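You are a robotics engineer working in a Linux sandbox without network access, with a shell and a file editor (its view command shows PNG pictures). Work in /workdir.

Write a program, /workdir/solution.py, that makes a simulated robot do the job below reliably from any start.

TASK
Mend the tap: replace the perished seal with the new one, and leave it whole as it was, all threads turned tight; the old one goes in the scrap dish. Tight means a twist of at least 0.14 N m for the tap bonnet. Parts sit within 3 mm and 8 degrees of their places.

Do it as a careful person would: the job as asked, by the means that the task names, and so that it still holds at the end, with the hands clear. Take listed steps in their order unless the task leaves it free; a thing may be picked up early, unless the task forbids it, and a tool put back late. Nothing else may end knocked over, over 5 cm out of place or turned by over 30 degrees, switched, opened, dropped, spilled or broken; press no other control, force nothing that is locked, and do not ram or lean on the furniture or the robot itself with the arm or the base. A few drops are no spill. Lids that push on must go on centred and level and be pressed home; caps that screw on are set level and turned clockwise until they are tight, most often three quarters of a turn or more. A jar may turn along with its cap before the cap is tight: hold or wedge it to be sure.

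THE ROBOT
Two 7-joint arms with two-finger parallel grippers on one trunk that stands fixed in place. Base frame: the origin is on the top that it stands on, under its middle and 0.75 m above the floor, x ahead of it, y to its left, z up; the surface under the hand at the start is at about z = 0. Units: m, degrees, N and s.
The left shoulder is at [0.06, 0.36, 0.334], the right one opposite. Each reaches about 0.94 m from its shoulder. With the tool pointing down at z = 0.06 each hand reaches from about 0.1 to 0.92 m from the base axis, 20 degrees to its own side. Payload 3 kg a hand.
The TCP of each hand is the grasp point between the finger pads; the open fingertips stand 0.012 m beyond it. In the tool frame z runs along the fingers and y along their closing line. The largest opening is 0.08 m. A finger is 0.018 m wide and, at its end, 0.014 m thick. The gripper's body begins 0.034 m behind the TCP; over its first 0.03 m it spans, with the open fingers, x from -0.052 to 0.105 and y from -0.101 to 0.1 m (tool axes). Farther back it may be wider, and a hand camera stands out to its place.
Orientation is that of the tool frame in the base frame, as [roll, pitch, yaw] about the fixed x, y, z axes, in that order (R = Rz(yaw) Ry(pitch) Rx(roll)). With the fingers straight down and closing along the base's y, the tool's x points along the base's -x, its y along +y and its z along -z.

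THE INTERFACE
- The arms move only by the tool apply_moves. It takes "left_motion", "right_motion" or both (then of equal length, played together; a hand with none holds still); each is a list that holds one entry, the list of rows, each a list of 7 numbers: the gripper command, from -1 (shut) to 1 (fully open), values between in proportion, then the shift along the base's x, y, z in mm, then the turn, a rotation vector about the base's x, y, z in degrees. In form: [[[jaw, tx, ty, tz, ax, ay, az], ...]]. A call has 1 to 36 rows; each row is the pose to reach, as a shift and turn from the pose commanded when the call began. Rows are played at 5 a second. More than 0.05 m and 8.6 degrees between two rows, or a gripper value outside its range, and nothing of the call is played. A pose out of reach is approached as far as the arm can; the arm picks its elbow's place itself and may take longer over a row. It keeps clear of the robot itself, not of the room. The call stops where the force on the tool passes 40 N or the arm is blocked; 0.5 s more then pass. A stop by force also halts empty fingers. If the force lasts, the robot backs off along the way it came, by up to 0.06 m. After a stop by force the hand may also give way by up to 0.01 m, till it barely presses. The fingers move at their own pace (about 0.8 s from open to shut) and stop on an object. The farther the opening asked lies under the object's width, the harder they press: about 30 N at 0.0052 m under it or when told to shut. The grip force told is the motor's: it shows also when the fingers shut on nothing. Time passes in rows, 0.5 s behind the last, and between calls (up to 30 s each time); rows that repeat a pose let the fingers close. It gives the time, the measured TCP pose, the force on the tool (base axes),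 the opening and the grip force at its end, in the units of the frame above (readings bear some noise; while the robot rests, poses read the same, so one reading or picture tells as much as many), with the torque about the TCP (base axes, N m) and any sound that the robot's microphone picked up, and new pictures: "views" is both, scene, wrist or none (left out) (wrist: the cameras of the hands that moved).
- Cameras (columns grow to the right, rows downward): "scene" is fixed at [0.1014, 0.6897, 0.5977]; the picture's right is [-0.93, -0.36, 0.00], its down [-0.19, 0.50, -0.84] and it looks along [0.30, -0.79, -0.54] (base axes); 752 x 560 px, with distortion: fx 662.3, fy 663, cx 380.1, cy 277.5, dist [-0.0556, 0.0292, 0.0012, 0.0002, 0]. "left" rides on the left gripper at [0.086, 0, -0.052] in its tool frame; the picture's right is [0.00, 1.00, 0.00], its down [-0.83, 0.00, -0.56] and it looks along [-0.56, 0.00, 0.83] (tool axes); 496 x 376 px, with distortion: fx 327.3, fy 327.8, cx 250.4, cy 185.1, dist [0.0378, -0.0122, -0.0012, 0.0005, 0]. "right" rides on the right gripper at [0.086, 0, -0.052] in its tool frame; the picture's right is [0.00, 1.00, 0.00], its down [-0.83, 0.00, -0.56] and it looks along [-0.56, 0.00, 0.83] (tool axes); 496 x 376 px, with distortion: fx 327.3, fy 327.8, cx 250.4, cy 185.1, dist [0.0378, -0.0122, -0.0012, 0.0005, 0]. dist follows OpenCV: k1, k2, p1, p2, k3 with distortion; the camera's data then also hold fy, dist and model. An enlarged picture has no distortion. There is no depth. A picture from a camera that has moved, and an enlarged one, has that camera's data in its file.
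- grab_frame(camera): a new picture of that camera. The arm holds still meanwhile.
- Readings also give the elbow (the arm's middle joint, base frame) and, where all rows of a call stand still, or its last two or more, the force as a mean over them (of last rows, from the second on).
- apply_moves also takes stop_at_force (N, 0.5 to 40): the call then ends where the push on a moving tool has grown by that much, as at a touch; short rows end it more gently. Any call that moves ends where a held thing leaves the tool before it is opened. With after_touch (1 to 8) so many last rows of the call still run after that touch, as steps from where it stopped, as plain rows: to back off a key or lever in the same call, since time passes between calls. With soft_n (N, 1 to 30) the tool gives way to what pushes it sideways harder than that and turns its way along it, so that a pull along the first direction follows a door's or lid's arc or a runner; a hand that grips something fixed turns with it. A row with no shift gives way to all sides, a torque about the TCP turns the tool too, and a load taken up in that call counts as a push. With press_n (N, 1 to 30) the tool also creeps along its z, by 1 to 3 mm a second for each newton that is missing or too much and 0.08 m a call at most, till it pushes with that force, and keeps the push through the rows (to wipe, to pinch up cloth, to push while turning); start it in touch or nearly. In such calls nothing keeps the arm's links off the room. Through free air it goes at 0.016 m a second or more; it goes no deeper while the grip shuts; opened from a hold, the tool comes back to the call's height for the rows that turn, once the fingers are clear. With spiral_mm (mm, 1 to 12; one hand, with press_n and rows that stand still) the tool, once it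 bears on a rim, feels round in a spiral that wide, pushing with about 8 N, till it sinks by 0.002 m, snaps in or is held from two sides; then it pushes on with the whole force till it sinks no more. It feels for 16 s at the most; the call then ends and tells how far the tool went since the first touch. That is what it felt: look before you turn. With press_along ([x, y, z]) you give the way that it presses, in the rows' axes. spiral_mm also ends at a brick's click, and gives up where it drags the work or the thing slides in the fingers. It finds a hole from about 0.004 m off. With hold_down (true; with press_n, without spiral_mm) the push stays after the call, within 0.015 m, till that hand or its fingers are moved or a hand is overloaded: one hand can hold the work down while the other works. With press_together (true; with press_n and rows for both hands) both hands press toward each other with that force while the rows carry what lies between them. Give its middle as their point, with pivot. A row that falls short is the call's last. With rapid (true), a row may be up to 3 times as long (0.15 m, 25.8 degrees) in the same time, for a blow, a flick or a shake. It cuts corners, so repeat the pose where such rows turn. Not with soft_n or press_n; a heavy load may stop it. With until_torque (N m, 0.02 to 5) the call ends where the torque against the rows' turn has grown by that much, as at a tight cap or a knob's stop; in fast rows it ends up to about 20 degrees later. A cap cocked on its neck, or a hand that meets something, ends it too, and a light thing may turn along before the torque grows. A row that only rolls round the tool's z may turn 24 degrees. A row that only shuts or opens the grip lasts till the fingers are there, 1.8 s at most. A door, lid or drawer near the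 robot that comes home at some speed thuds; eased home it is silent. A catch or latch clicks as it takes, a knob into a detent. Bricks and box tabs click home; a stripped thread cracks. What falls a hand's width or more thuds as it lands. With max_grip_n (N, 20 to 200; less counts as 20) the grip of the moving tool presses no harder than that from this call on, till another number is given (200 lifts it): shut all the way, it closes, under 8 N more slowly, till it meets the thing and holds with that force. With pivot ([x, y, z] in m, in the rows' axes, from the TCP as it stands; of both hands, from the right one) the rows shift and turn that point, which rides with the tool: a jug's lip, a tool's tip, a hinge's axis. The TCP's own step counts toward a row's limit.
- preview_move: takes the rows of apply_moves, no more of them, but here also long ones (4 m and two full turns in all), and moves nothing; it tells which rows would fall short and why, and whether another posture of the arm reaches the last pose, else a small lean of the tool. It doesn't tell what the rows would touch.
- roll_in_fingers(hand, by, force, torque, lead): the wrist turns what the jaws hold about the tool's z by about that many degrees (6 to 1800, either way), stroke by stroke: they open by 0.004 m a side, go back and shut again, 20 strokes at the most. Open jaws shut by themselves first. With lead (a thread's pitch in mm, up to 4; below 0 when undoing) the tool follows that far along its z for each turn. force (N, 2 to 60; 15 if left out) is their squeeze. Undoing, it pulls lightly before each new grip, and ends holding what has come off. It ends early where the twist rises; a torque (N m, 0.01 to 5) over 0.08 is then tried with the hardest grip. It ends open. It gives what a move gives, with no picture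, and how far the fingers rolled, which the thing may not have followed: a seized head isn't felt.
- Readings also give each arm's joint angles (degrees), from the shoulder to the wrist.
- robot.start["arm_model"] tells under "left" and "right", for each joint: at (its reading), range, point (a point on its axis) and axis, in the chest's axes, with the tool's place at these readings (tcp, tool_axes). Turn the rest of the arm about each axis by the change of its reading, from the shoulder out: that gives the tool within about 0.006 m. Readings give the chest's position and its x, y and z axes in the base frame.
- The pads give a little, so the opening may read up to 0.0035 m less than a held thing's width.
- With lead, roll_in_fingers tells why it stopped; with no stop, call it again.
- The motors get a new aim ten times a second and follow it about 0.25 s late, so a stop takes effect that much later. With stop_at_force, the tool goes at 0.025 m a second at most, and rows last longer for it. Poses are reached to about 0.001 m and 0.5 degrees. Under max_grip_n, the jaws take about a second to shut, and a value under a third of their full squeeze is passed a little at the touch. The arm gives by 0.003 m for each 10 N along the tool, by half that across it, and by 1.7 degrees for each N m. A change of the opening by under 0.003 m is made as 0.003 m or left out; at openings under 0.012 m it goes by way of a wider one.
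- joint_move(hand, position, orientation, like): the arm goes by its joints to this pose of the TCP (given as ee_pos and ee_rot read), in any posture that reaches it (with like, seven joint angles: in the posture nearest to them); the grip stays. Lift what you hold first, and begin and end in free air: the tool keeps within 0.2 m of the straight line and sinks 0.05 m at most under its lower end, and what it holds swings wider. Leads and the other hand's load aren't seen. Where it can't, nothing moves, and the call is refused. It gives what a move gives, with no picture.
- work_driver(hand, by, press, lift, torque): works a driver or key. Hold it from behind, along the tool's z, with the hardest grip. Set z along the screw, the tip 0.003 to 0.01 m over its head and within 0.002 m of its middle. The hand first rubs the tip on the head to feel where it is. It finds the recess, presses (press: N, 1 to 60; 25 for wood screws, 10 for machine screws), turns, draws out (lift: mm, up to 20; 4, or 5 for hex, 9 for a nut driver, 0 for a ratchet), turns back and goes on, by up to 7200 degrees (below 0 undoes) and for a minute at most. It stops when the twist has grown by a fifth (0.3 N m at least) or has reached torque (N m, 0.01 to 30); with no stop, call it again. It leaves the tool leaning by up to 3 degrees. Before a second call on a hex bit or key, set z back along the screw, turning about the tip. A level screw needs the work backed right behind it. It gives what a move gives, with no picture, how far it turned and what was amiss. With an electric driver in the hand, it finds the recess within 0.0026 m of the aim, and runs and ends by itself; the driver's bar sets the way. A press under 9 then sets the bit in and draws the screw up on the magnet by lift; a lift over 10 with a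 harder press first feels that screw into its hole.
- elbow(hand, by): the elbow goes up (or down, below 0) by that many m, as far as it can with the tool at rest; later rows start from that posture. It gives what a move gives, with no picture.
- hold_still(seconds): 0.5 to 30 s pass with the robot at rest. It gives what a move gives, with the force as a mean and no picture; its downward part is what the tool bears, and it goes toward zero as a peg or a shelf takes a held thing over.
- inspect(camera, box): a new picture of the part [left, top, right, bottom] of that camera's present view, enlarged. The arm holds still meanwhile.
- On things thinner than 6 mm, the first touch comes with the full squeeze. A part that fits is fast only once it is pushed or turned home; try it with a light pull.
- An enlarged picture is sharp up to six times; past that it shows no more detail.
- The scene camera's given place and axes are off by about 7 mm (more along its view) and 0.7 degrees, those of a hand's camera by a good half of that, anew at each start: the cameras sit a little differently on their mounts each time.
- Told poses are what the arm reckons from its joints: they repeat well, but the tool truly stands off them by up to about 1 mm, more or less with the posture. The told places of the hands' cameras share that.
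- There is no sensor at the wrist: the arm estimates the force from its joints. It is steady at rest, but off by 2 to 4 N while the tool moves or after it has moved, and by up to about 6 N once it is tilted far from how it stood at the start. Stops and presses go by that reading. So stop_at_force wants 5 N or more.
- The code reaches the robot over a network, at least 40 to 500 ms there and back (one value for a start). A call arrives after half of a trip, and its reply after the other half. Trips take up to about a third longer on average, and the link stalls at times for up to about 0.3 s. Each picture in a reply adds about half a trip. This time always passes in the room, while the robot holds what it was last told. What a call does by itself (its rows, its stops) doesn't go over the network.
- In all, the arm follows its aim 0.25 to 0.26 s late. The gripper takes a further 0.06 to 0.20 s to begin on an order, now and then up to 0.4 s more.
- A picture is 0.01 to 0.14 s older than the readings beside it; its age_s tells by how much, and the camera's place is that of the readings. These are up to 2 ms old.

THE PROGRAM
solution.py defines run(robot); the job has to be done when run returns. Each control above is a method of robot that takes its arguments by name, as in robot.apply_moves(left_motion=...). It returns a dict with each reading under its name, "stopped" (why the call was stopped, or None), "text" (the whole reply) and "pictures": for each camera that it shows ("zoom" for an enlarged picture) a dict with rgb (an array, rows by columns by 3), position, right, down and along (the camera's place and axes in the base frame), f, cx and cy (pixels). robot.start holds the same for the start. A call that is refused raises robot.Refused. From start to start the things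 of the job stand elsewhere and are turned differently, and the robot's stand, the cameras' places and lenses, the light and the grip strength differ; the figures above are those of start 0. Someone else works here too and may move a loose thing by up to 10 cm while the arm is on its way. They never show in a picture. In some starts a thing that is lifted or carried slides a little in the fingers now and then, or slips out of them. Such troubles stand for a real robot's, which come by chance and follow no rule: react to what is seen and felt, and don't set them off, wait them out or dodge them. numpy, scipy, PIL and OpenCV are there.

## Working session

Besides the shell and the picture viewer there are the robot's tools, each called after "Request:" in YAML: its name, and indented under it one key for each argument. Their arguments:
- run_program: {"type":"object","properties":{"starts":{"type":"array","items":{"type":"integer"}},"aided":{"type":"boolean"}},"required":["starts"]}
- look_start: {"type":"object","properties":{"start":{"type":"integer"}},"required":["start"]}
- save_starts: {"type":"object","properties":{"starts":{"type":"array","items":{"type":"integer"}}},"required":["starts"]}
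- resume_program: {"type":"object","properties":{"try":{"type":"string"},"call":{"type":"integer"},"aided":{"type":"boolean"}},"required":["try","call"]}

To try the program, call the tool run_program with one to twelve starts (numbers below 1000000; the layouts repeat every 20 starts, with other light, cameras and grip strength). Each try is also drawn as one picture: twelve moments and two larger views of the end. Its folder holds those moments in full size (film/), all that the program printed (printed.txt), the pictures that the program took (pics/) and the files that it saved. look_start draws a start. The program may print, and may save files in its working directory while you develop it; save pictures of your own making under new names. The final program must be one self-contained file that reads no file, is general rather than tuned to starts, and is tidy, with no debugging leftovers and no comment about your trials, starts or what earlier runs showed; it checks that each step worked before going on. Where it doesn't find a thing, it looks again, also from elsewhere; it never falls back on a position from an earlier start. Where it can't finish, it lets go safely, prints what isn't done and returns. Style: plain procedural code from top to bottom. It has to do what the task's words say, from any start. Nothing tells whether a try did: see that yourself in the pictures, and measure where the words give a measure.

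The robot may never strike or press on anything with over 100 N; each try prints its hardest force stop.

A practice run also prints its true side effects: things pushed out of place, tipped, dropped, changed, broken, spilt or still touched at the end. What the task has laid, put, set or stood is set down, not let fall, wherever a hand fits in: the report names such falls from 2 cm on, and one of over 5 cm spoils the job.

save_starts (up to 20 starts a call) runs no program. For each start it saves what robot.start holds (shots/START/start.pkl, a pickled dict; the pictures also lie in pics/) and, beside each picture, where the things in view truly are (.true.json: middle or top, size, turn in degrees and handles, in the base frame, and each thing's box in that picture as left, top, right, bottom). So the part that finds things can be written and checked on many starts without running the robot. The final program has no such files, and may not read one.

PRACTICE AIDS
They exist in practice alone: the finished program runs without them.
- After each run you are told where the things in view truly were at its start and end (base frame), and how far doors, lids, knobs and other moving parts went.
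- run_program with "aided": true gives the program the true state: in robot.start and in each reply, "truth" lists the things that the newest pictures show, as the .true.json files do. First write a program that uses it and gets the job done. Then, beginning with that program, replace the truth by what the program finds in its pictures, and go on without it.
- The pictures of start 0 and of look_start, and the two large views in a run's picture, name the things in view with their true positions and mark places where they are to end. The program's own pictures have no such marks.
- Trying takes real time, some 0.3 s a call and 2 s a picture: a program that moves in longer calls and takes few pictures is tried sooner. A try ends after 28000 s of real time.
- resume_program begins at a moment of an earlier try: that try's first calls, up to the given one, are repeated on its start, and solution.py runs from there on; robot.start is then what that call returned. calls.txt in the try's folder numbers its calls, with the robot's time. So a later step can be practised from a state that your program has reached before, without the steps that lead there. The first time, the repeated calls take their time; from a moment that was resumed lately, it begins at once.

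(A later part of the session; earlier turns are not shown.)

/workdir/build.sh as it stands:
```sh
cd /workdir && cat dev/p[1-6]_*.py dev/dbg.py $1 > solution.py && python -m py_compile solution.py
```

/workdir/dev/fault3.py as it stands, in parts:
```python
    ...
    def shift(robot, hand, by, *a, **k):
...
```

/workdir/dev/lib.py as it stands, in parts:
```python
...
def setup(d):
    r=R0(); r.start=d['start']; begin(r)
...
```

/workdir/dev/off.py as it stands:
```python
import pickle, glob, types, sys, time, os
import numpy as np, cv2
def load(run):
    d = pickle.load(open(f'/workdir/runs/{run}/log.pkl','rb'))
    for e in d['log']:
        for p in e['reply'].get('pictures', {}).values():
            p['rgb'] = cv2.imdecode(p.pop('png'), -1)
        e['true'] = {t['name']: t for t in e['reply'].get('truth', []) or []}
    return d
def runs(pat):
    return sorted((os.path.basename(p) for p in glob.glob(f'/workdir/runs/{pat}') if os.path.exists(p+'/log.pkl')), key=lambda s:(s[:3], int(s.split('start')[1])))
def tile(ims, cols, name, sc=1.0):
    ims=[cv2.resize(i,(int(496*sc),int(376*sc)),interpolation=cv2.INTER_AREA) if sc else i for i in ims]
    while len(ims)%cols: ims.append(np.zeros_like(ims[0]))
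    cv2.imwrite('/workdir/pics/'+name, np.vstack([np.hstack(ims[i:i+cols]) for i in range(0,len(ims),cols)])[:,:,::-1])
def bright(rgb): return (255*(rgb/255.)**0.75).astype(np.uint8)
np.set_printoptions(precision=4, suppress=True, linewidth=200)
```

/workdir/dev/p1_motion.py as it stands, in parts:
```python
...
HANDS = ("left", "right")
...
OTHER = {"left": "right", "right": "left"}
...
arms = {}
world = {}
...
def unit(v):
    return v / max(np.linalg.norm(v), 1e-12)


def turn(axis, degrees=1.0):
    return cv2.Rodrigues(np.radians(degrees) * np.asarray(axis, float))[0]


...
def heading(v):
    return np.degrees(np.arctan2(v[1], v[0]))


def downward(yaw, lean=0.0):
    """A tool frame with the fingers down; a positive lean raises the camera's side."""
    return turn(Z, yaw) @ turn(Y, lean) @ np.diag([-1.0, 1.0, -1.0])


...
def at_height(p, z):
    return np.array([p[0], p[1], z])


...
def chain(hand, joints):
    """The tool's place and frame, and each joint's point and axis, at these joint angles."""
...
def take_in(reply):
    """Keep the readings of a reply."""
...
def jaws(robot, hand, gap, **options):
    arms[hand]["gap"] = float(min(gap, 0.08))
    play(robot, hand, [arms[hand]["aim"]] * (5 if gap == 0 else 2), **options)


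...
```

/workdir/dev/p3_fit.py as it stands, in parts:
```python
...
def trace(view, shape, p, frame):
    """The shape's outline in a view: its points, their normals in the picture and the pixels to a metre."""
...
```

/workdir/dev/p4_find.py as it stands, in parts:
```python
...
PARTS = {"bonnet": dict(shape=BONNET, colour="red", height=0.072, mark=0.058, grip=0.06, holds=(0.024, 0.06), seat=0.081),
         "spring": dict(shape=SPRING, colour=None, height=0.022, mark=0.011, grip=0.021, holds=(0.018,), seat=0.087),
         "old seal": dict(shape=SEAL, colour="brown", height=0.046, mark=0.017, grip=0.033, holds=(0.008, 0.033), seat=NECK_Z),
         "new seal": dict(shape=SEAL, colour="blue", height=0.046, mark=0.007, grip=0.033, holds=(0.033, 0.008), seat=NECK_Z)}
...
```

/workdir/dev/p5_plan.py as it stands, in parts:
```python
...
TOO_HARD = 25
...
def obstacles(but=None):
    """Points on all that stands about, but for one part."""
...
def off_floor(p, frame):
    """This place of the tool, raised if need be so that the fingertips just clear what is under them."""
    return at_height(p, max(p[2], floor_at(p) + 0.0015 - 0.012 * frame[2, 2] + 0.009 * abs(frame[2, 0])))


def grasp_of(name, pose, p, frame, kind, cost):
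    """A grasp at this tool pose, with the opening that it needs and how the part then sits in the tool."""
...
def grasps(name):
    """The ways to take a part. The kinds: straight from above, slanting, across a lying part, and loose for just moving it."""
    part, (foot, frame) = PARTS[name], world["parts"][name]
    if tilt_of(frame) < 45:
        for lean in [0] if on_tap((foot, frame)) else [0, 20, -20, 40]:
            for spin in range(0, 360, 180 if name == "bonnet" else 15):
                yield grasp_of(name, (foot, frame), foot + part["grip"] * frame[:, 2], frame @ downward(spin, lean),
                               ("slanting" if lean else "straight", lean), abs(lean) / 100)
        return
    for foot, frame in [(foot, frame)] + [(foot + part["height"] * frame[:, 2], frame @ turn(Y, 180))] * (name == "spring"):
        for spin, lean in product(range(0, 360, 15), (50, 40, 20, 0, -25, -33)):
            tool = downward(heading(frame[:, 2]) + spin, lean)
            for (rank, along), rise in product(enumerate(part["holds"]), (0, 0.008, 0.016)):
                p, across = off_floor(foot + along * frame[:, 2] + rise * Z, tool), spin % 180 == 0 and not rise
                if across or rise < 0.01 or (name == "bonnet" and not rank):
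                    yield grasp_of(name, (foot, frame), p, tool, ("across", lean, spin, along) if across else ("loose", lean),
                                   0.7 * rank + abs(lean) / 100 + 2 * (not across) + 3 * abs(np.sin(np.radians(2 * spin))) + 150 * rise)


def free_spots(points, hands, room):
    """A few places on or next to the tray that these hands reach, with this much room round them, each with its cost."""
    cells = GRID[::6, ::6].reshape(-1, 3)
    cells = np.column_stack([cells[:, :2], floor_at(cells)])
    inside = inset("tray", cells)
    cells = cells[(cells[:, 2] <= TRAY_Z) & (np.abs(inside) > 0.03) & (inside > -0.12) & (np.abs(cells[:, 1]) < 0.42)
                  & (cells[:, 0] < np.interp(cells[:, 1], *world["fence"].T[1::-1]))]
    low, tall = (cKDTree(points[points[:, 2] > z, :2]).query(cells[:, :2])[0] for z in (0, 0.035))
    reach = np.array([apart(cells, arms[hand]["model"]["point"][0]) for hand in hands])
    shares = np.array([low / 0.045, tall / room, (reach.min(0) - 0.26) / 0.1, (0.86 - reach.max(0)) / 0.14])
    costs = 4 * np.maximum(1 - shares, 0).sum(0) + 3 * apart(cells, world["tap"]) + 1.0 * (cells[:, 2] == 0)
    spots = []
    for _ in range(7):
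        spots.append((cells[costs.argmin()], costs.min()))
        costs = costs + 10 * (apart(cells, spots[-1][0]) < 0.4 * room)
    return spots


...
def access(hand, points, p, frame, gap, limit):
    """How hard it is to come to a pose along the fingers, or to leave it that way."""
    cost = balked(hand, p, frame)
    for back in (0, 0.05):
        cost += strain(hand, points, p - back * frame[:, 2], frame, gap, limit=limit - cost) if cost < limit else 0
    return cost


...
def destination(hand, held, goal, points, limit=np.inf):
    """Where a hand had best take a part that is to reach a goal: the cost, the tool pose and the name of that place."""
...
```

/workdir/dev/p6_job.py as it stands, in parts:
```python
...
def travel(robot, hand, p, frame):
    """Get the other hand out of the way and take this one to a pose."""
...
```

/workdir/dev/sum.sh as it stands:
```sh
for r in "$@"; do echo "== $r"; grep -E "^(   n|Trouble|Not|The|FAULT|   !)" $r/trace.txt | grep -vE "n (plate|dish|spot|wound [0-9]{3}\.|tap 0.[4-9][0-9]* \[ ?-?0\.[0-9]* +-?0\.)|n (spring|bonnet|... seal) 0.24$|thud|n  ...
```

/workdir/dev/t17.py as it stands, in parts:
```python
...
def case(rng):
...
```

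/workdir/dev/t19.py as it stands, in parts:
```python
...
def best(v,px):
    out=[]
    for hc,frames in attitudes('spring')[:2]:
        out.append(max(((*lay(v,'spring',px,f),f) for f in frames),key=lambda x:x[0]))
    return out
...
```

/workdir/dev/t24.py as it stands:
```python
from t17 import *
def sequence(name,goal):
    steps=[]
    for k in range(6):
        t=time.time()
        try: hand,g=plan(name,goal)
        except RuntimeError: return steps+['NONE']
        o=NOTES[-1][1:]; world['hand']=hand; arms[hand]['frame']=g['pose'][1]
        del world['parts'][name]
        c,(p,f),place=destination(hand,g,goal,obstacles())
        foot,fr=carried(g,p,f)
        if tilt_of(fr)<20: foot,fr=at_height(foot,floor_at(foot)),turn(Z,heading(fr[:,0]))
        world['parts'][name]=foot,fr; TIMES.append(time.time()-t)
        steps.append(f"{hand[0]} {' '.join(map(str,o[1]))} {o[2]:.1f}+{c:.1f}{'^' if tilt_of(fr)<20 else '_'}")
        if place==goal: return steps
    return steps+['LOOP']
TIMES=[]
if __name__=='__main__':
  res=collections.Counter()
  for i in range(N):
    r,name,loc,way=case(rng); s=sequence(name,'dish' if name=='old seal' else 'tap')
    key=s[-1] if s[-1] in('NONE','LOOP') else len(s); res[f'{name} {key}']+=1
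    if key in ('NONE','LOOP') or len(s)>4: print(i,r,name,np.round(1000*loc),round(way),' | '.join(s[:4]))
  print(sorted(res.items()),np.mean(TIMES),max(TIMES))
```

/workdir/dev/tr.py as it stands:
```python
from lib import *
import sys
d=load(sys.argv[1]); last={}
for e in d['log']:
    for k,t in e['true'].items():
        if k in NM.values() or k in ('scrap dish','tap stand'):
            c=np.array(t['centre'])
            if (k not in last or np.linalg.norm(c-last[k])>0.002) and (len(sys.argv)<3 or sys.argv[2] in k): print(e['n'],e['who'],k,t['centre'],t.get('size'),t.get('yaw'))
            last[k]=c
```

View /workdir/pics/show.png

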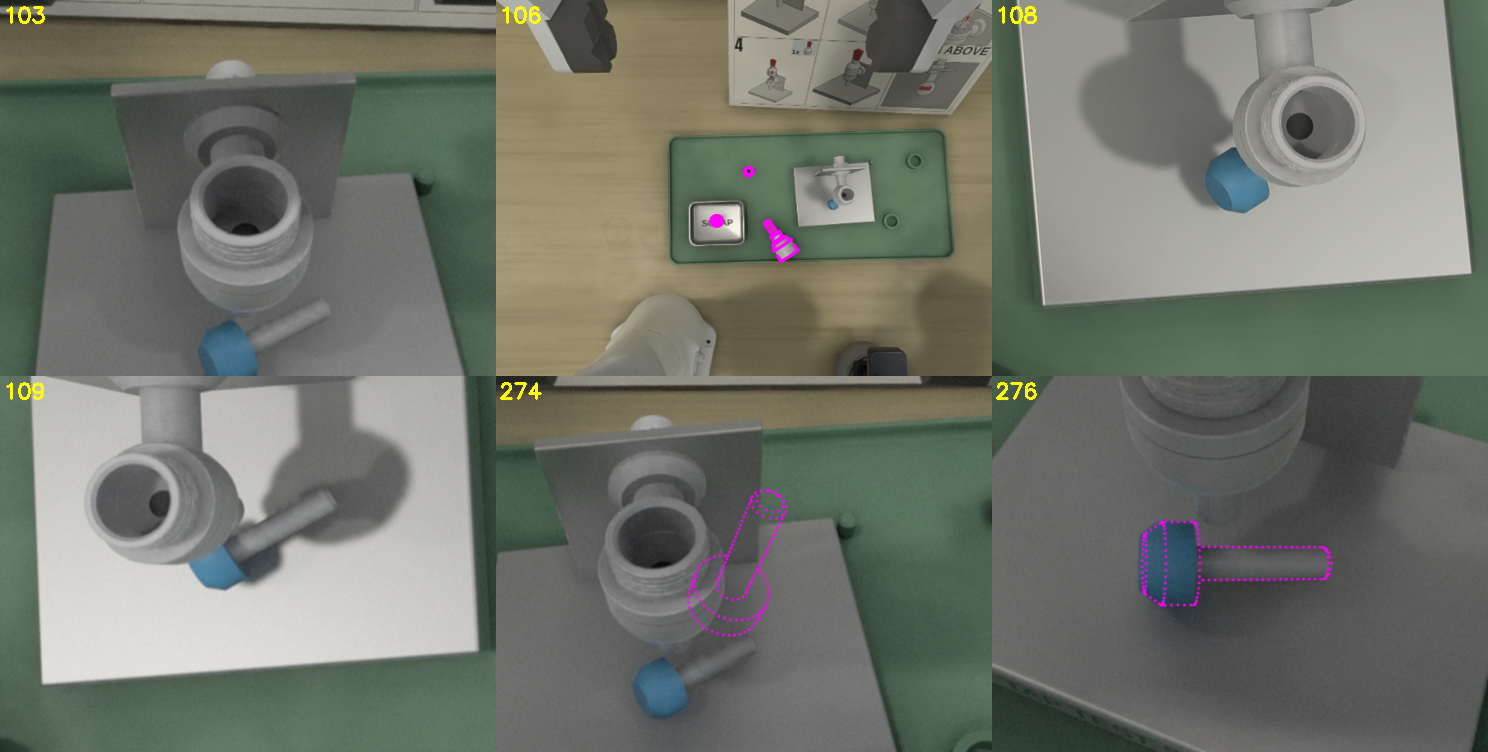

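```bash
cd /workdir/dev; export OMP_NUM_THREADS=1 OPENBLAS_NUM_THREADS=1; cat > t29.py <<'E'
from t17 import *
import lib
cases=[]
while len(cases)<N:
    r,name,loc,way=case(rng)
    if np.hypot(*loc[:2])<0.055: cases.append((r,name,loc,way,copy.deepcopy(world),copy.deepcopy(arms)))
def best_grasp(name):
    points=obstacles(name); best=(TOO_HARD,None)
    for g in lib.grasps(name):
        for hand in HANDS:
            c=g['cost']
            if c<best[0]:
                c+=access(hand,points,*g['pose'],g['gap'],best[0]-c)
                if c<best[0]: best=(c,g['kind'])
    return best
def make(leans,ends,spins=15):
    def grasps(name):
        part,(foot,frame)=PARTS[name],world['parts'][name]
        for foot, frame in [(foot, frame)] + [(foot + part["height"] * frame[:, 2], frame @ turn(Y, 180))] * (name == "spring"):
            for spin, lean in product(range(0, 360, spins), leans):
                tool = downward(heading(frame[:, 2]) + spin, lean)
                offs=[0*Z,0.008*Z]+[0.016*Z]*(name=='bonnet')+[s*e*unit(at_height(tool[:,0],0)) for e in ends for s in (1,-1)]
                for (rank, along), off in product(enumerate(part["holds"]), offs):
                    rise=np.linalg.norm(off)
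                    p, across = off_floor(foot + along * frame[:, 2] + off, tool), spin % 180 == 0 and not rise
                    yield grasp_of(name, (foot, frame), p, tool, ("across", lean, spin, along) if across else ("loose", lean,spin,along,round(1000*off@unit(at_height(tool[:,0],0)))),
                                   0.7 * rank + abs(lean) / 100 + 2 * (not across) + 3 * abs(np.sin(np.radians(2 * spin))) + 150 * rise)
    return grasps
V=[make((50,40,20,0,-25,-33),[]),make((50,40,20,0,-25,-33),[0.013]),make((60,50,40,20,0,-25,-33),[0.013])]
R=[]
for r,name,loc,way,w,a in cases:
    world.clear(); world.update(w); arms.update(a); out=[]
    for v in V:
        lib.grasps=v; out.append(best_grasp(name))
        if out[0][0]<8: out=out*3; break
    R.append([o[0] for o in out])
    if out[0][0]>=12: print(name,np.round(1000*loc[:2]),round(way),[(round(float(c),1),k) for c,k in out],flush=True)
R=np.array(R); print('none',(R>=TOO_HARD).sum(0),'hard',(R>15).sum(0),'of',N)
E
(python t29.py 1 25 > /tmp/a.txt &  python t29.py 2 25 > /tmp/b.txt; wait); cat /tmp/a.txt /tmp/b.txt
```

```text
spring [ 2. 10.] -170 [(25.0, None), (25.0, None), (25.0, None)]
spring [ 1. 21.] 98 [(25.0, None), (23.4, ('loose', 20, 45, 0.018, -13)), (23.4, ('loose', 20, 45, 0.018, -13))]
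new seal [-38. -10.] 91 [(18.4, ('across', 50, 180, 0.008)), (10.5, ('loose', 40, 180, 0.008, -13)), (10.5, ('loose', 40, 180, 0.008, -13))]
new seal [ 11. -16.] 166 [(25.0, None), (25.0, None), (25.0, None)]
old seal [ 9. -5.] -144 [(25.0, None), (11.4, ('loose', 40, 30, 0.033, -13)), (11.4, ('loose', 40, 30, 0.033, -13))]
old seal [10.  2.] -93 [(25.0, None), (8.3, ('loose', 40, 210, 0.008, -13)), (8.3, ('loose', 40, 210, 0.008, -13))]
spring [24. 25.] -142 [(25.0, None), (14.5, ('loose', 20, 75, 0.018, -13)), (14.5, ('loose', 20, 75, 0.018, -13))]
spring [ 28. -34.] 123 [(25.0, None), (12.1, ('loose', 20, 315, 0.018, -13)), (12.1, ('loose', 20, 315, 0.018, -13))]
none [7 2 2] hard [8 3 3] of 25
old seal [-17.  39.] 124 [(17.1, ('loose', 20, 345, 0.008, 0)), (17.1, ('loose', 20, 345, 0.008, 0)), (17.1, ('loose', 20, 345, 0.008, 0))]
old seal [21. -5.] 53 [(25.0, None), (10.2, ('loose', 40, 195, 0.008, -13)), (10.2, ('loose', 40, 195, 0.008, -13))]
bonnet [ 25. -26.] 96 [(14.0, ('loose', 50, 150, 0.024, 0)), (6.1, ('loose', 50, 180, 0.024, -13)), (6.1, ('loose', 50, 180, 0.024, -13))]
spring [ -5. -29.] -71 [(14.7, ('loose', -33, 165, 0.018, 0)), (7.9, ('loose', 40, 345, 0.018, -13)), (7.9, ('loose', 40, 345, 0.018, -13))]
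new seal [10. -5.] -129 [(25.0, None), (7.1, ('loose', 40, 15, 0.033, -13)), (7.1, ('loose', 40, 15, 0.033, -13))]
spring [ 11. -29.] -40 [(14.1, ('loose', 50, 285, 0.018, 0)), (6.7, ('loose', 50, 105, 0.018, -13)), (6.7, ('loose', 50, 105, 0.018, -13))]
spring [ -4. -13.] -159 [(25.0, None), (8.1, ('loose', 50, 30, 0.018, -13)), (8.1, ('loose', 50, 30, 0.018, -13))]
new seal [2. 8.] -77 [(12.3, ('across', 40, 180, 0.008)), (11.8, ('loose', 20, 180, 0.008, -13)), (11.8, ('loose', 20, 180, 0.008, -13))]
spring [27. -6.] 89 [(25.0, None), (25.0, None), (25.0, None)]
spring [-2. 23.] -177 [(25.0, None), (22.8, ('loose', -33, 285, 0.018, 13)), (22.8, ('loose', -33, 285, 0.018, 13))]
none [5 1 1] hard [6 3 3] of 25
```

```bash
cd /workdir/dev; export OMP_NUM_THREADS=1 OPENBLAS_NUM_THREADS=1; python - <<'E'
s=open('p5_plan.py').read()
i=s.index('            for (rank, along), rise in'); j=s.index('\n\ndef free_spots')
s=s[:i]+'''            edgewise = 0.013 * unit(at_height(tool[:, 0], 0))
            for (rank, along), offset in product(enumerate(part["holds"]), (0 * Z, 0.008 * Z, 0.016 * Z, edgewise, -edgewise)):
                p, across = off_floor(foot + along * frame[:, 2] + offset, tool), spin % 180 == 0 and not offset.any()
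                cost = 0.7 * rank + abs(lean) / 100 + 2 * (not across) + 3 * abs(np.sin(np.radians(2 * spin))) + 150 * np.linalg.norm(offset)
                if offset[2] < 0.01 or (name == "bonnet" and not rank):
                    yield grasp_of(name, (foot, frame), p, tool, ("across", lean, spin, along) if across else ("loose", lean), cost)
'''+s[j:]
open('p5_plan.py','w').write(s)
E
cat > fault4.py <<'E'

# ======== development only: drop things right over the tap, to try the recovery
FAULT_SEED, FAULT_MAX = 1, 2
_run_f, _put = _run, put
def _run(spy):
    global put
    rng = np.random.default_rng(int(1e4 * sum(spy.start["left_ee_pos"])) + FAULT_SEED)
    todo = [("spring", "aside"), ("old seal", "dish"), ("new seal", "tap"), ("spring", "tap"), ("bonnet", "tap"), ("bonnet", "aside")]
    todo = [todo[i] for i in rng.permutation(6)[:FAULT_MAX]]
    def put(robot, hand, goal):
        arm = arms[hand]; held = arm["held"]; name = held["name"]
        if (name, goal) not in todo or held["kind"][0] != "straight": return _put(robot, hand, goal)
        if goal == "tap":
            _, (p, frame), place = destination(hand, held, goal, obstacles())
            if place != "tap": return _put(robot, hand, goal)
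            travel(robot, hand, p + 0.045 * Z, frame)
        todo.remove((name, goal))
        d = turn(Z, rng.uniform(0, 360)) @ X * rng.uniform(0.002, 0.022)
        shift(robot, hand, d)
        arm["held"] = None; world["last"][name] = arm["p"]
        jaws(robot, hand, 0.03); jaws(robot, hand, 0)
        print("FAULT", name, goal, d.round(3))
        raise RuntimeError("dropped")
    _run_f(spy)
E
(python t24.py 5 20 > /tmp/a.txt & python t24.py 6 20 > /tmp/b.txt; wait); cat /tmp/a.txt /tmp/b.txt; sh /workdir/build.sh dev/fault4.py
```

```text
[('bonnet 2', 1), ('bonnet 3', 5), ('new seal 3', 3), ('old seal 1', 4), ('spring 2', 3), ('spring 3', 4)] 2.7615380535523095 5.504648923873901
8 017_start7 new seal [ 8. -5. 25.] 111 NONE
18 017_start5 spring [ 26. -19.  24.] -55 NONE
[('bonnet 2', 2), ('bonnet 3', 4), ('new seal 2', 1), ('new seal 3', 1), ('new seal NONE', 1), ('old seal 1', 2), ('spring 2', 5), ('spring 3', 3), ('spring NONE', 1)] 2.6871490421749296 5.5220417976379395
```

Request:
run_program:
  starts: [11,12,14,15,17,18,19,1]
  aided: true

```text
start 11: the program ran to its end; ended at 690 s after 283 calls; force stops 0; side effects: none; picture: runs/037_start11/film.png
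truly, at the start (base frame, m): tap stand middle [0.321, 0.088, 0.049], turned -103.0 degrees; new seal middle [0.193, -0.154, 0.028], turned -178.0 degrees; tap bonnet middle [0.313, 0.09, 0.117], turned -103.0 degrees; tap scrap top [0.257, 0.25, 0.009], turned -91.0 degrees; tap leaflet middle [0.551, 0.014, 0.133], turned -86.0 degrees; scrap dish middle [0.257, 0.25, 0.016], turned -91.0 degrees; tap kit tray middle [0.298, 0.079, 0.007], turned -91.0 degrees
truly, at the end (base frame, m): tap stand middle [0.32, 0.088, 0.049], turned -103.0 degrees; tap spring middle [0.313, 0.09, 0.098], turned -130.0 degrees; tap bonnet middle [0.313, 0.09, 0.117], turned -106.0 degrees; perished seal middle [0.26, 0.252, 0.032], turned -88.0 degrees; tap scrap top [0.257, 0.25, 0.009], turned -91.0 degrees
Trouble: dropped
Trouble: the fingers did not close on the spring
The tap is mended.
real s 939 cpu 77

start 12: the program ran to its end; ended at 570 s after 229 calls; force stops 0; side effects: none; picture: runs/037_start12/film.png
truly, at the start (base frame, m): tap stand middle [0.322, 0.09, 0.049], turned -82.0 degrees; new seal middle [0.218, 0.072, 0.028], turned -75.0 degrees; tap bonnet middle [0.314, 0.089, 0.117], turned -82.0 degrees; tap scrap top [0.234, 0.253, 0.009], turned -85.0 degrees; tap leaflet middle [0.564, 0.022, 0.133], turned -91.0 degrees; scrap dish middle [0.234, 0.253, 0.016], turned -85.0 degrees; tap kit tray middle [0.295, 0.088, 0.007], turned -85.0 degrees
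truly, at the end (base frame, m): tap stand middle [0.322, 0.09, 0.049], turned -82.0 degrees; new seal middle [0.314, 0.09, 0.098], turned -75.0 degrees; tap spring middle [0.304, 0.25, 0.012], turned -142.0 degrees; tap bonnet middle [0.326, 0.262, 0.041], turned -48.0 degrees; perished seal middle [0.235, 0.253, 0.032], turned -97.0 degrees; tap scrap top [0.234, 0.253, 0.009], turned -85.0 degrees
Trouble: no hand fits round the spring
Trouble: no hand fits round the spring
Not done: put the spring back; screw the bonnet on tight
real s 769 cpu 85

start 14: the program ran to its end; ended at 520 s after 208 calls; force stops 0; side effects: none; picture: runs/037_start14/film.png
truly, at the start (base frame, m): tap stand middle [0.314, 0.023, 0.049], turned -103.0 degrees; new seal middle [0.203, 0.022, 0.023], turned -122.0 degrees; tap bonnet middle [0.306, 0.024, 0.117], turned -103.0 degrees; tap scrap top [0.293, 0.23, 0.009], turned -90.0 degrees; tap leaflet middle [0.607, 0.149, 0.133], turned -97.0 degrees; tap kit tray middle [0.338, 0.06, 0.007], turned -90.0 degrees; scrap dish middle [0.293, 0.23, 0.016], turned -90.0 degrees
truly, at the end (base frame, m): tap stand middle [0.313, 0.022, 0.049], turned -103.0 degrees; tap bonnet middle [0.306, 0.024, 0.117], turned -105.0 degrees; perished seal middle [0.289, 0.229, 0.017], turned 118.0 degrees; tap scrap top [0.293, 0.23, 0.009], turned -90.0 degrees
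FAULT old seal dish [ 0.004 -0.014  0.   ]
Trouble: dropped
The tap is mended.
real s 708 cpu 44

start 15: the program ran to its end; ended at 623 s after 254 calls; force stops 0; side effects: none; picture: runs/037_start15/film.png
truly, at the start (base frame, m): tap stand middle [0.323, 0.045, 0.049], turned -98.0 degrees; new seal middle [0.255, -0.077, 0.028], turned 142.0 degrees; tap bonnet middle [0.316, 0.046, 0.117], turned -98.0 degrees; tap scrap top [0.238, 0.196, 0.009], turned -83.0 degrees; tap leaflet middle [0.578, 0.028, 0.133], turned -89.0 degrees; tap kit tray middle [0.303, 0.032, 0.007], turned -83.0 degrees
truly, at the end (base frame, m): tap stand middle [0.323, 0.045, 0.049], turned -98.0 degrees; tap spring middle [0.316, 0.046, 0.098], turned 126.0 degrees; tap bonnet middle [0.316, 0.046, 0.117], turned -102.0 degrees; perished seal middle [0.237, 0.194, 0.032], turned -85.0 degrees; tap scrap top [0.238, 0.196, 0.009], turned -83.0 degrees
FAULT new seal tap [-0.011 -0.013  0.   ]
Trouble: dropped
The tap is mended.
real s 874 cpu 50

start 17: the program ran to its end; ended at 641 s after 264 calls; force stops 0; side effects: none; picture: runs/037_start17/film.png
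truly, at the start (base frame, m): tap stand middle [0.361, 0.079, 0.049], turned -81.0 degrees; new seal middle [0.293, -0.038, 0.028], turned -28.0 degrees; tap bonnet middle [0.354, 0.077, 0.117], turned -81.0 degrees; tap scrap top [0.302, 0.226, 0.009], turned -87.0 degrees; tap leaflet middle [0.618, 0.01, 0.133], turned -86.0 degrees; scrap dish middle [0.302, 0.226, 0.016], turned -87.0 degrees; tap kit tray middle [0.357, 0.059, 0.007], turned -87.0 degrees
truly, at the end (base frame, m): tap stand middle [0.361, 0.079, 0.049], turned -81.0 degrees; new seal middle [0.354, 0.077, 0.098], turned -33.0 degrees; tap spring middle [0.353, 0.077, 0.098], turned -55.0 degrees; tap bonnet middle [0.354, 0.077, 0.117], turned -82.0 degrees; perished seal middle [0.303, 0.228, 0.032], turned -80.0 degrees; tap scrap top [0.302, 0.226, 0.009], turned -87.0 degrees
Trouble: the left hand did not get through
Trouble: the left hand did not get through
The tap is mended.
real s 887 cpu 78

start 18: the program ran to its end; ended at 2155 s after 795 calls; force stops 0; side effects: none; picture: runs/037_start18/film.png
truly, at the start (base frame, m): tap stand middle [0.291, -0.137, 0.049], turned -112.0 degrees; new seal middle [0.181, -0.093, 0.028], turned 22.0 degrees; tap bonnet middle [0.284, -0.134, 0.117], turned -112.0 degrees; tap scrap top [0.211, 0.068, 0.009], turned -87.0 degrees; tap leaflet middle [0.514, -0.065, 0.133], turned -91.0 degrees
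truly, at the end (base frame, m): tap stand middle [0.292, -0.138, 0.049], turned -112.0 degrees; new seal middle [0.29, -0.143, 0.097], turned 49.0 degrees; tap spring middle [0.32, -0.008, 0.016], turned -72.0 degrees; tap bonnet middle [0.277, -0.248, 0.019], turned -6.0 degrees
Trouble: the spring does not go into the tap
Trouble: the spring does not go into the tap
Not done: put the spring back; screw the bonnet on tight
real s 3865 cpu 80

start 19: the program ran to its end; ended at 661 s after 269 calls; force stops 0; side effects: none; picture: runs/037_start19/film.png
truly, at the start (base frame, m): tap stand middle [0.322, -0.045, 0.049], turned -102.0 degrees; new seal middle [0.192, -0.042, 0.028], turned 139.0 degrees; tap bonnet middle [0.315, -0.043, 0.117], turned -102.0 degrees; tap scrap top [0.233, 0.155, 0.009], turned -85.0 degrees; tap leaflet middle [0.578, -0.043, 0.133], turned -89.0 degrees; scrap dish middle [0.233, 0.155, 0.016], turned -85.0 degrees; tap kit tray middle [0.293, -0.01, 0.007], turned -85.0 degrees
truly, at the end (base frame, m): tap stand middle [0.322, -0.044, 0.049], turned -102.0 degrees; tap spring middle [0.316, -0.043, 0.098], turned 130.0 degrees; tap bonnet middle [0.315, -0.043, 0.117], turned -104.0 degrees; perished seal middle [0.23, 0.152, 0.032], turned -45.0 degrees; tap scrap top [0.233, 0.155, 0.009], turned -85.0 degrees
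FAULT spring tap [-0.018  0.005  0.   ]
Trouble: dropped
The tap is mended.
real s 871 cpu 61

start 1: the program ran to its end; ended at 591 s after 233 calls; force stops 0; side effects: none; picture: runs/037_start1/film.png
truly, at the start (base frame, m): tap stand middle [0.317, 0.051, 0.049], turned -86.0 degrees; new seal middle [0.255, -0.139, 0.028], turned 76.0 degrees; tap bonnet middle [0.309, 0.05, 0.117], turned -86.0 degrees; tap scrap top [0.261, 0.265, 0.009], turned -88.0 degrees; tap leaflet middle [0.571, 0.03, 0.133], turned -93.0 degrees; scrap dish middle [0.261, 0.265, 0.016], turned -88.0 degrees; tap kit tray middle [0.311, 0.097, 0.007], turned -88.0 degrees
truly, at the end (base frame, m): tap stand middle [0.316, 0.05, 0.049], turned -86.0 degrees; tap bonnet middle [0.309, 0.05, 0.117], turned 93.0 degrees; perished seal middle [0.263, 0.266, 0.032], turned 35.0 degrees; tap scrap top [0.261, 0.265, 0.009], turned -88.0 degrees
FAULT spring aside [ 0.006 -0.001  0.   ]
Trouble: dropped
The tap is mended.
real s 842 cpu 63
```

```bash
cd /workdir; W=1300 sh dev/sum.sh runs/037_start18 runs/037_start12 runs/037_start17 runs/037_start1; cd dev; python tr.py 037_start18 "new seal" | head -20 | cut -c1-120
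```

```text
== runs/037_start18
tap 0.53 [5.54 1.03]|FAULT bonnet aside [-0.003 -0.015 0. ]|Trouble: dropped|bonnet 0.47|seated 0.78|set [-0.1 0.4 0.3]|spring 0.69|seated 0.58 1.0 0.58 0.12|hold 0.55 [ 0. 0. -1.]|set [ 0.01 0.16 -0.2 ]|old seal 0.65|new seal 0.75|FAULT new seal tap [-0.004 -0.002 0. ]|Trouble: dropped|seated 0.36 0.0 0.38 0.0|spring 0.69|tap 0.42 [-0.11 1.69]|insert 0 0 [ 0.83 -0.09 19.9 ]|insert 1.5 0 [1.00e-02 6.00e-02 1.95e+01]|insert -1.5 0 [ 0.24 -0.64 19.4 ]|insert 0 1.2 [ 0.67 -0.1 19.5 ]|insert 0 -1.2 [-0.21 -0.38 15.6 ]|insert 3 0 [-0.6 -0.39 16.3 ]|insert -3 0 [ 0.35 -0.39 15.6 ]|insert 2 1 [ 0.08 0.02 16.8 ]|insert -2 -1 [-0.12 0.4 12.7 ]|insert 2 -1 [ 1.31 -0.37 12. ]|insert -2 1 [ 0.55 -0.12 12.2 ]|Trouble: the spring does not go into the tap|set [-0.4 0.6 -0.5]|spring 0.67|spring 0.68|tap 0.42 [ 0.35 -2.79]|insert 0 0 [-0.12 -0.2 15.3 ]|insert 1.5 0 [ 0.07 0.15 14.4 ]|insert -1.5 0 [ 0.09 -0.55 13.5 ]|insert 0 1.2 [ 1.02 -0.21 12.9 ]|insert 0 -1.2 [-0.26 0.11 11.4 ]|insert 3 0 [ 0.85 -0. 11.6 ]|insert -3 0 [-0.59 -0.6 11.9 ]|insert 2 1 [ 0.93 -0.19 11.5 ]|insert -2 -1 [-0.27 -0.31 11.1 ]|insert 2 -1 [ 0.66 -0.28 12.7 ]|insert -2 1 [-0.3 -0.53 12.9 ]|Trouble: the spring does not go into the tap|set [-0.1 -0.5 -0.8]|spring 0.59|spring 0.67|insert 0 0 [ 1.08 0.19 12.5 ]|insert 1.5 0 

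== runs/037_start12
tap 0.56 [8.43 1.75]|hold 0.38 [-0.31 0.05 -0.1 ]|set [ 0. -0.2 -0.1]|bonnet 0.6|seated 0.78|set [ 0.7 -0.1 -0. ]|spring 0.69|seated 0.57 1.0 0.67 0.12|hold 0.54 [-0. -0. -0.2]|set [-0.06 -0.27 0.2 ]|old seal 0.7|new seal 0.66|hold 0.42 [-0. 0. 0.6]|insert 0 0 [-0.22 0.32 0.7 ]|seated 0.62 0.0 0.58 0.0|spring 0.69|FAULT spring tap [0.014 0.015 0. ]|Trouble: dropped|seated 0.0384|spring 0.67|spring 0.33| ! [right hand out of reach, approached as far as the arm can: row 1]|Trouble: the fingers did not close on the spring|spring 0.53|spring 0.51|Trouble: the fingers did not close on the spring| ! [left hand out of reach, approached as far as the arm can: row 1]|spring 0.63|Trouble: no hand fits round the spring|spring 0.56|Trouble: no hand fits round the spring|spring 0.51|Trouble: no hand fits round the spring|spring 0.63|Trouble: no hand fits round the spring|spring 0.55|Trouble: no hand fits round the spring|spring 0.51|Trouble: no hand fits round the spring|spring 0.64|Trouble: no hand fits round the spring|spring 0.56|Trouble: no hand fits round the spring|spring 0.51|Trouble: no hand fits round the spring|Not done: put the spring back; screw the bonnet on tight|

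== runs/037_start17
tap 0.56 [10.59 4.5 ]|FAULT bonnet aside [-0.014 -0.006 0. ]|Trouble: dropped|bonnet 0.42|seated 0.66|set [0.3 0.3 0.1]|spring 0.69|seated 0.56 1.0 0.67 0.12|hold 0.49 [ 0. -0. -1.]|set [0.26 1.02 0.2 ]|old seal 0.63|new seal 0.68|hold 0.43 [-0. -0. -0.2]|insert 0 0 [0.6 0.14 0.3 ]|seated 0.59 0.0 0.5 0.0|spring 0.7|insert 0 0 [ 0.27 0.23 -0.3 ]|seated 0.46|bonnet 0.62|set [-0.13 -0.6 0.54]|bonnet 0.48|bonnet 0.44|set [-0.1 -0.31 1.21]|bonnet 0.57|bonnet 0.56|FAULT bonnet tap [ 0.009 -0.015 0. ]|Trouble: dropped| ! [right hand out of reach, approached as far as the arm can: row 1]|bonnet 0.49|bonnet 0.39|set [ 0.37 -0.53 -3.15]|bonnet 0.53|bonnet 0.52|set [0.36 0.1 2.31]| ! [left hand out of reach, approached as far as the arm can: row 2 (row 2: the arm would meet the other arm; |Trouble: the left hand did not get through| ! [left hand out of reach, approached as far as the arm can: row 1 (row 1: the arm would meet the other arm; |Trouble: the left hand did not get through| ! [left hand out of reach, approached as far as the arm can: row 1 (row 1: the arm would meet the other arm; |Trouble: the left hand did not get through| ! [left hand out of reach, approached as far as the arm can: row 1 (row 1: the arm would meet the other arm; |Trouble: the left hand did not get through| ! [

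== runs/037_start1
FAULT bonnet aside [0.007 0.005 0. ]|Trouble: dropped| ! [right hand out of reach, approached as far as the arm can: row 1]|bonnet 0.43|seated 0.66|FAULT spring aside [ 0.006 -0.001 0. ]|Trouble: dropped|seated 0.0497|spring 0.44|seated 0.52 1.0 0.67 0.12|hold 0.6 [-0. 0. 0.6]|set [ 0.35 -0.17 0. ]|old seal 0.63| ! [right hand out of reach, approached as far as the arm can: row 1]|new seal 0.68|hold 0.46 [ 0. -0. 1.4]|insert 0 0 [-0. -0.29 0.8 ]|seated 0.63 0.0 0.5 0.0|spring 0.41|set [ 0.19 -0.16 0.01]|spring 0.69|spring 0.73|insert 0 0 [ 0.55 -0.39 -0.7 ]|seated 0.4|bonnet 0.52|set [0.62 0.32 0.05]|bonnet 0.55|bonnet 0.49|set [0.25 0.2 1.21]|bonnet 0.64|bonnet 0.61|hold 0.47 [ 0.42 0.06 -0.84]|insert 0 0 [ 0.13 -0.2 0.84]|wound 1085.4 0.42|The tap is mended.|

1 get_bearings/shift/go new seal [0.181, -0.093, 0.028] [0.02, 0.02, 0.046] 22.0
95 bring/pick/shift/go new seal [0.182, -0.092, 0.088] [0.02, 0.02, 0.046] 22.0
96 bring/put/travel new seal [0.284, -0.135, 0.178] [0.02, 0.02, 0.046] 22.0
97 bring/put/shift/go new seal [0.28, -0.136, 0.178] [0.02, 0.02, 0.046] 22.0
98 bring/put/jaws new seal [0.293, -0.131, 0.097] [0.02, 0.02, 0.046] 22.0
151 bring/let_go/put/put/set_down/release/jaws new seal [0.293, -0.131, 0.097] [0.02, 0.02, 0.046] 38.0
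196 bring/put/put/insert/shift/go new seal [0.294, -0.131, 0.098] [0.02, 0.02, 0.046] 34.0
237 bring/put/put/insert/shift/go new seal [0.294, -0.131, 0.097] [0.02, 0.02, 0.046] 34.0
243 bring/put/put/insert/shift/go new seal [0.293, -0.131, 0.097] [0.02, 0.02, 0.046] 38.0
357 bring/put/put/insert/shift/go new seal [0.294, -0.134, 0.097] [0.02, 0.02, 0.046] 42.0
```

```bash
cd /workdir; n=$(grep -n "would meet the other arm" runs/037_start17/trace.txt | head -1 | cut -d: -f1); sed -n "$((n-14)),$((n+40))p" runs/037_start17/trace.txt | sed -E 's/ F \[[^]]*\] Tz [-0-9.]+//' | cut -c1-260
```

```text
#189 474s bring/pick/travel l [0.3577, -0.1617, 0.0601] [179.7, 32.9, -60.4] o 0.0529 0.1 j [49, 52, 16, 81, -11, 82, -174] 
#190 478s bring/pick/go l [0.3461, -0.1412, 0.0227] [-179.8, 33.2, -60.1] o 0.0529 0.0 j [48, 52, 15, 87, -12, 77, -173] 
#191 480s bring/pick/jaws l [0.3461, -0.1412, 0.0227] [-179.8, 33.2, -60.1] o 0.0328 29.0 j [48, 52, 15, 87, -12, 77, -173] 
#192 482s bring/pick/shift/go l [0.3617, -0.1698, 0.0723] [-179.8, 33.2, -60.2] o 0.0328 28.9 j [49, 52, 16, 77, -12, 86, -173] 
#193 491s bring/put/put/travel l [0.3505, -0.0098, 0.2588] [-179.8, 1.9, 137.9] o 0.0328 29.2 j [41, -9, 11, 140, 2, 46, 8] 
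#194 496s bring/put/put/travel l [0.3547, -0.1547, 0.0776] [179.8, -52.5, 75.4] o 0.0328 28.8 j [64, 56, 9, 73, -33, 99, -24] 
#195 bring/put/put/wide grab_frame left
   n spot 0.0 0.0
#196 499s bring/put/put/set_down/go l [0.3551, -0.1542, 0.0447] [179.8, -52.4, 75.0] o 0.0328 28.8 j [64, 60, 8, 72, -34, 97, -23] 
#197 502s bring/put/put/set_down/go l [0.3556, -0.1547, 0.035] [179.8, -52.4, 75.0] o 0.0328 28.6 j [64, 61, 8, 71, -34, 97, -23] STOP
   n set [0.36 0.1  2.31]
#198 504s bring/put/put/set_down/release/jaws l [0.3557, -0.1547, 0.035] [179.8, -52.4, 75.0] o 0.0487 0.1 j [64, 61, 8, 71, -34, 96, -23] 
#199 505s bring/put/put/set_down/release/shift/go l [0.345, -0.189, 0.062] [179.9, -52.4, 74.9] o 0.0487 0.1 j [67, 65, 8, 59, -33, 104, -25] 
#200 506s bring/look_at/travel l [0.3456, -0.1897, 0.0897] [179.8, -52.4, 75.0] o 0.0598 0.0 j [67, 62, 8, 60, -33, 105, -26] 
   ! ['left hand out of reach, approached as far as the arm can: row 2 (row 2: the arm would meet the other arm; short by 0.025 m and 0.0 degrees)']
Trouble: the left hand did not get through
#201 507s bring/let_go/release/jaws l [0.3455, -0.1896, 0.0893] [179.9, -52.4, 74.9] o 0.0598 0.1 j [67, 62, 8, 60, -33, 105, -26] 
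#202 508s bring/let_go/release/shift/go l [0.3455, -0.1896, 0.0893] [179.9, -52.4, 74.9] o 0.0598 0.0 j [67, 62, 8, 60, -33, 105, -26] 
   ! ['left hand out of reach, approached as far as the arm can: row 1 (row 1: the arm would meet the other arm; short by 0.007 m and 0.0 degrees)']
Trouble: the left hand did not get through
#203 509s bring/let_go/park l [0.3455, -0.1896, 0.0893] [179.9, -52.4, 74.9] o 0.0598 0.0 j [67, 62, 8, 60, -33, 105, -26] 
   ! ['left hand out of reach, approached as far as the arm can: row 1 (row 1: the arm would meet the other arm; short by 0.023 m and 0.0 degrees)']
Trouble: the left hand did not get through
#204 510s bring/let_go/park l [0.3455, -0.1896, 0.0893] [179.8, -52.4, 74.9] o 0.0598 0.0 j [67, 62, 8, 60, -33, 105, -26] 
   ! ['left hand out of reach, approached as far as the arm can: row 1 (row 1: the arm would meet the other arm; short by 0.023 m and 0.0 degrees)']
Trouble: the left hand did not get through
#205 511s bring/let_go/park l [0.3455, -0.1896, 0.0893] [179.8, -52.4, 74.9] o 0.0598 0.0 j [67, 62, 8, 60, -33, 105, -26] 
   ! ['left hand out of reach, approached as far as the arm can: row 1 (row 1: the arm would meet the other arm; short by 0.023 m and 0.0 degrees)']
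Trouble: the left hand did not get through
#206 517s bring/seek/survey l [0.3755, 0.1702, 0.5303] [-179.5, -29.9, 179.6] o 0.0798 0.2 j [3, -16, 16, 104, 16, 119, 22] 
#207 521s bring/seek/survey r [0.3748, -0.1698, 0.5301] [-179.9, -30.3, -179.9] o 0.0796 0.2 j [-50, -31, 54, 102, 26, 128, 3] 
#208 bring/seek/survey/wide grab_frame left
#209 bring/seek/survey/wide grab_frame right
   n plate 0.71
   n dish 0.66
#210 bring/seek/zoom inspect left
#211 bring/seek/zoom inspect right
   n bonnet 0.59
   n plan right ('straight', 0) 3.27 0.13 tap
#212 528s bring/look_at/travel/park l [0.4007, 0.5606, 0.4201] [-179.8, 0.0, 179.9] o 0.0798 0.1 j [-12, -31, -16, 135, -8, 75, -23] 
#213 532s bring/look_at/travel r [0.3544, -0.1623, 0.1116] [179.9, 0.0, 146.4] o 0.0596 0.0 j [-44, -62, 93, 157, 81, 63, 16] 
#214 bring/look_at/zoom inspect right
   n bonnet 0.62
   n plan right ('straight', 0) 2.67 0.13 tap
#215 534s bring/pick/travel r [0.3547, -0.1618, 0.11] [179.9, 0.0, 145.5] o 0.0246 0.0 j [-44, -62, 93, 157, 81, 63, 17] 
#216 538s bring/pick/go r [0.3548, -0.1617, 0.0648] [179.9, 0.0, 145.5] o 0.0246 0.0 j [-52, -53, 104, 155, 85, 51, 14] 
#217 540s bring/pick/jaws r [0.3548, -0.1617, 0.0649] [179.9, 0.0, 145.5] o 0.0086 29.0 j [-52, -53, 104, 155, 85, 51, 14] 
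#218 543s bring/pick/shift/go r [0.3539, -0.1614, 0.1252] [179.9, 0.0, 145.5] o 0.0086 28.9 j [-42, -53, 89, 158, 73, 56, 20] 
#219 548s bring/put/put/travel r [0.355, 0.0774, 0.2212] [-179.9, 0.0, -81.0] o 0.0086 28.8 j [-45, -34, 97, 127, 42, 56, -72] 
#220 bring/put/put/has_slid/zoom inspect right
   n hold 0.48 [ 0.79  0.06 -0.72]
#221 bring/put/put/insert/zoom inspect right
   n tap 0.54 [-0.25 -0.13]
#222 550s bring/put/put/insert/go r [0.3546, 0.0781, 0.187] [-179.9, 0.0, -81.0] o 0.0086 29.0 j [-49, -36, 103, 128, 46, 53, -74] 
#223 558s bring/put/put/insert/go r [0.3539, 0.078, 0.1468] [-179.8, 0.0, -81.0] o 0.0086 28.7 j [-54, -38, 110, 128, 50, 49, -76] STOP
```

```bash
cd /workdir/dev; export OMP_NUM_THREADS=1; grep -l "would meet" ../runs/*/trace.txt | tr '\n' ' '; grep -ho "would meet[^;]*" ../runs/*/trace.txt | sort | uniq -c; cat > t30.py <<'E'
from lib import *
import subprocess
for f in subprocess.getoutput('grep -l "would meet" ../runs/0[1-3]*/trace.txt').split():
    r=f.split('/')[2]; d=load(r); setup(d); last=None
    for e in d['log']:
        if 'would meet' in e['reply'].get('text','') and 'left_ee_pos' in e['reply']:
            take_in(e['reply']); h='left' if 'left_motion' in e['kw'] else 'right'
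            if last is not None and np.linalg.norm(last-arms[h]['p'])<0.02: continue
            last=arms[h]['p']
            a=chain(h,arms[h]['joints']); b=chain(OTHER[h],arms[OTHER[h]]['joints'])
            import re
            print(r,e['n'],h,re.search('would meet ([^;]*)',e['reply']['text']).group(1),'wrist',a[2][5].round(2),'j7',a[2][6].round(2),'to shoulder',np.linalg.norm(a[2][5]-b[2][1]).round(3),'to tcp',np.linalg.norm(a[2][5]-b[0]).round(3),'other tcp',b[0].round(2))
E
python t30.py
```

```text
../runs/008_start2/trace.txt ../runs/011_start17/trace.txt ../runs/011_start19/trace.txt ../runs/022_start16/trace.txt ../runs/024_start0/trace.txt ../runs/030_start23/trace.txt ../runs/037_start17/trace.txt      14 would meet the other arm
011_start17 86 right the other arm wrist [0.18 0.1  0.4 ] j7 [0.23 0.13 0.27] to shoulder 0.291 to tcp 0.511 other tcp [0.4  0.56 0.36]
011_start19 87 left the other arm wrist [ 0.2  -0.14  0.4 ] j7 [ 0.24 -0.16  0.27] to shoulder 0.272 to tcp 0.47 other tcp [ 0.4  -0.56  0.36]
022_start16 3 left the other arm wrist [0.39 0.27 0.71] j7 [0.43 0.25 0.58] to shoulder 0.804 to tcp 0.44 other tcp [0.55 0.1  0.34]
024_start0 1 right the other arm wrist [0.47 0.   0.44] j7 [ 0.49 -0.06  0.31] to shoulder 0.554 to tcp 0.217 other tcp [0.53 0.2  0.38]
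030_start23 161 left the other arm wrist [ 0.3  -0.27  0.26] j7 [ 0.27 -0.24  0.13] to shoulder 0.264 to tcp 0.281 other tcp [ 0.42 -0.47  0.42]
037_start17 200 left the other arm wrist [ 0.28 -0.29  0.28] j7 [ 0.32 -0.27  0.15] to shoulder 0.235 to tcp 0.327 other tcp [ 0.4  -0.56  0.42]
```

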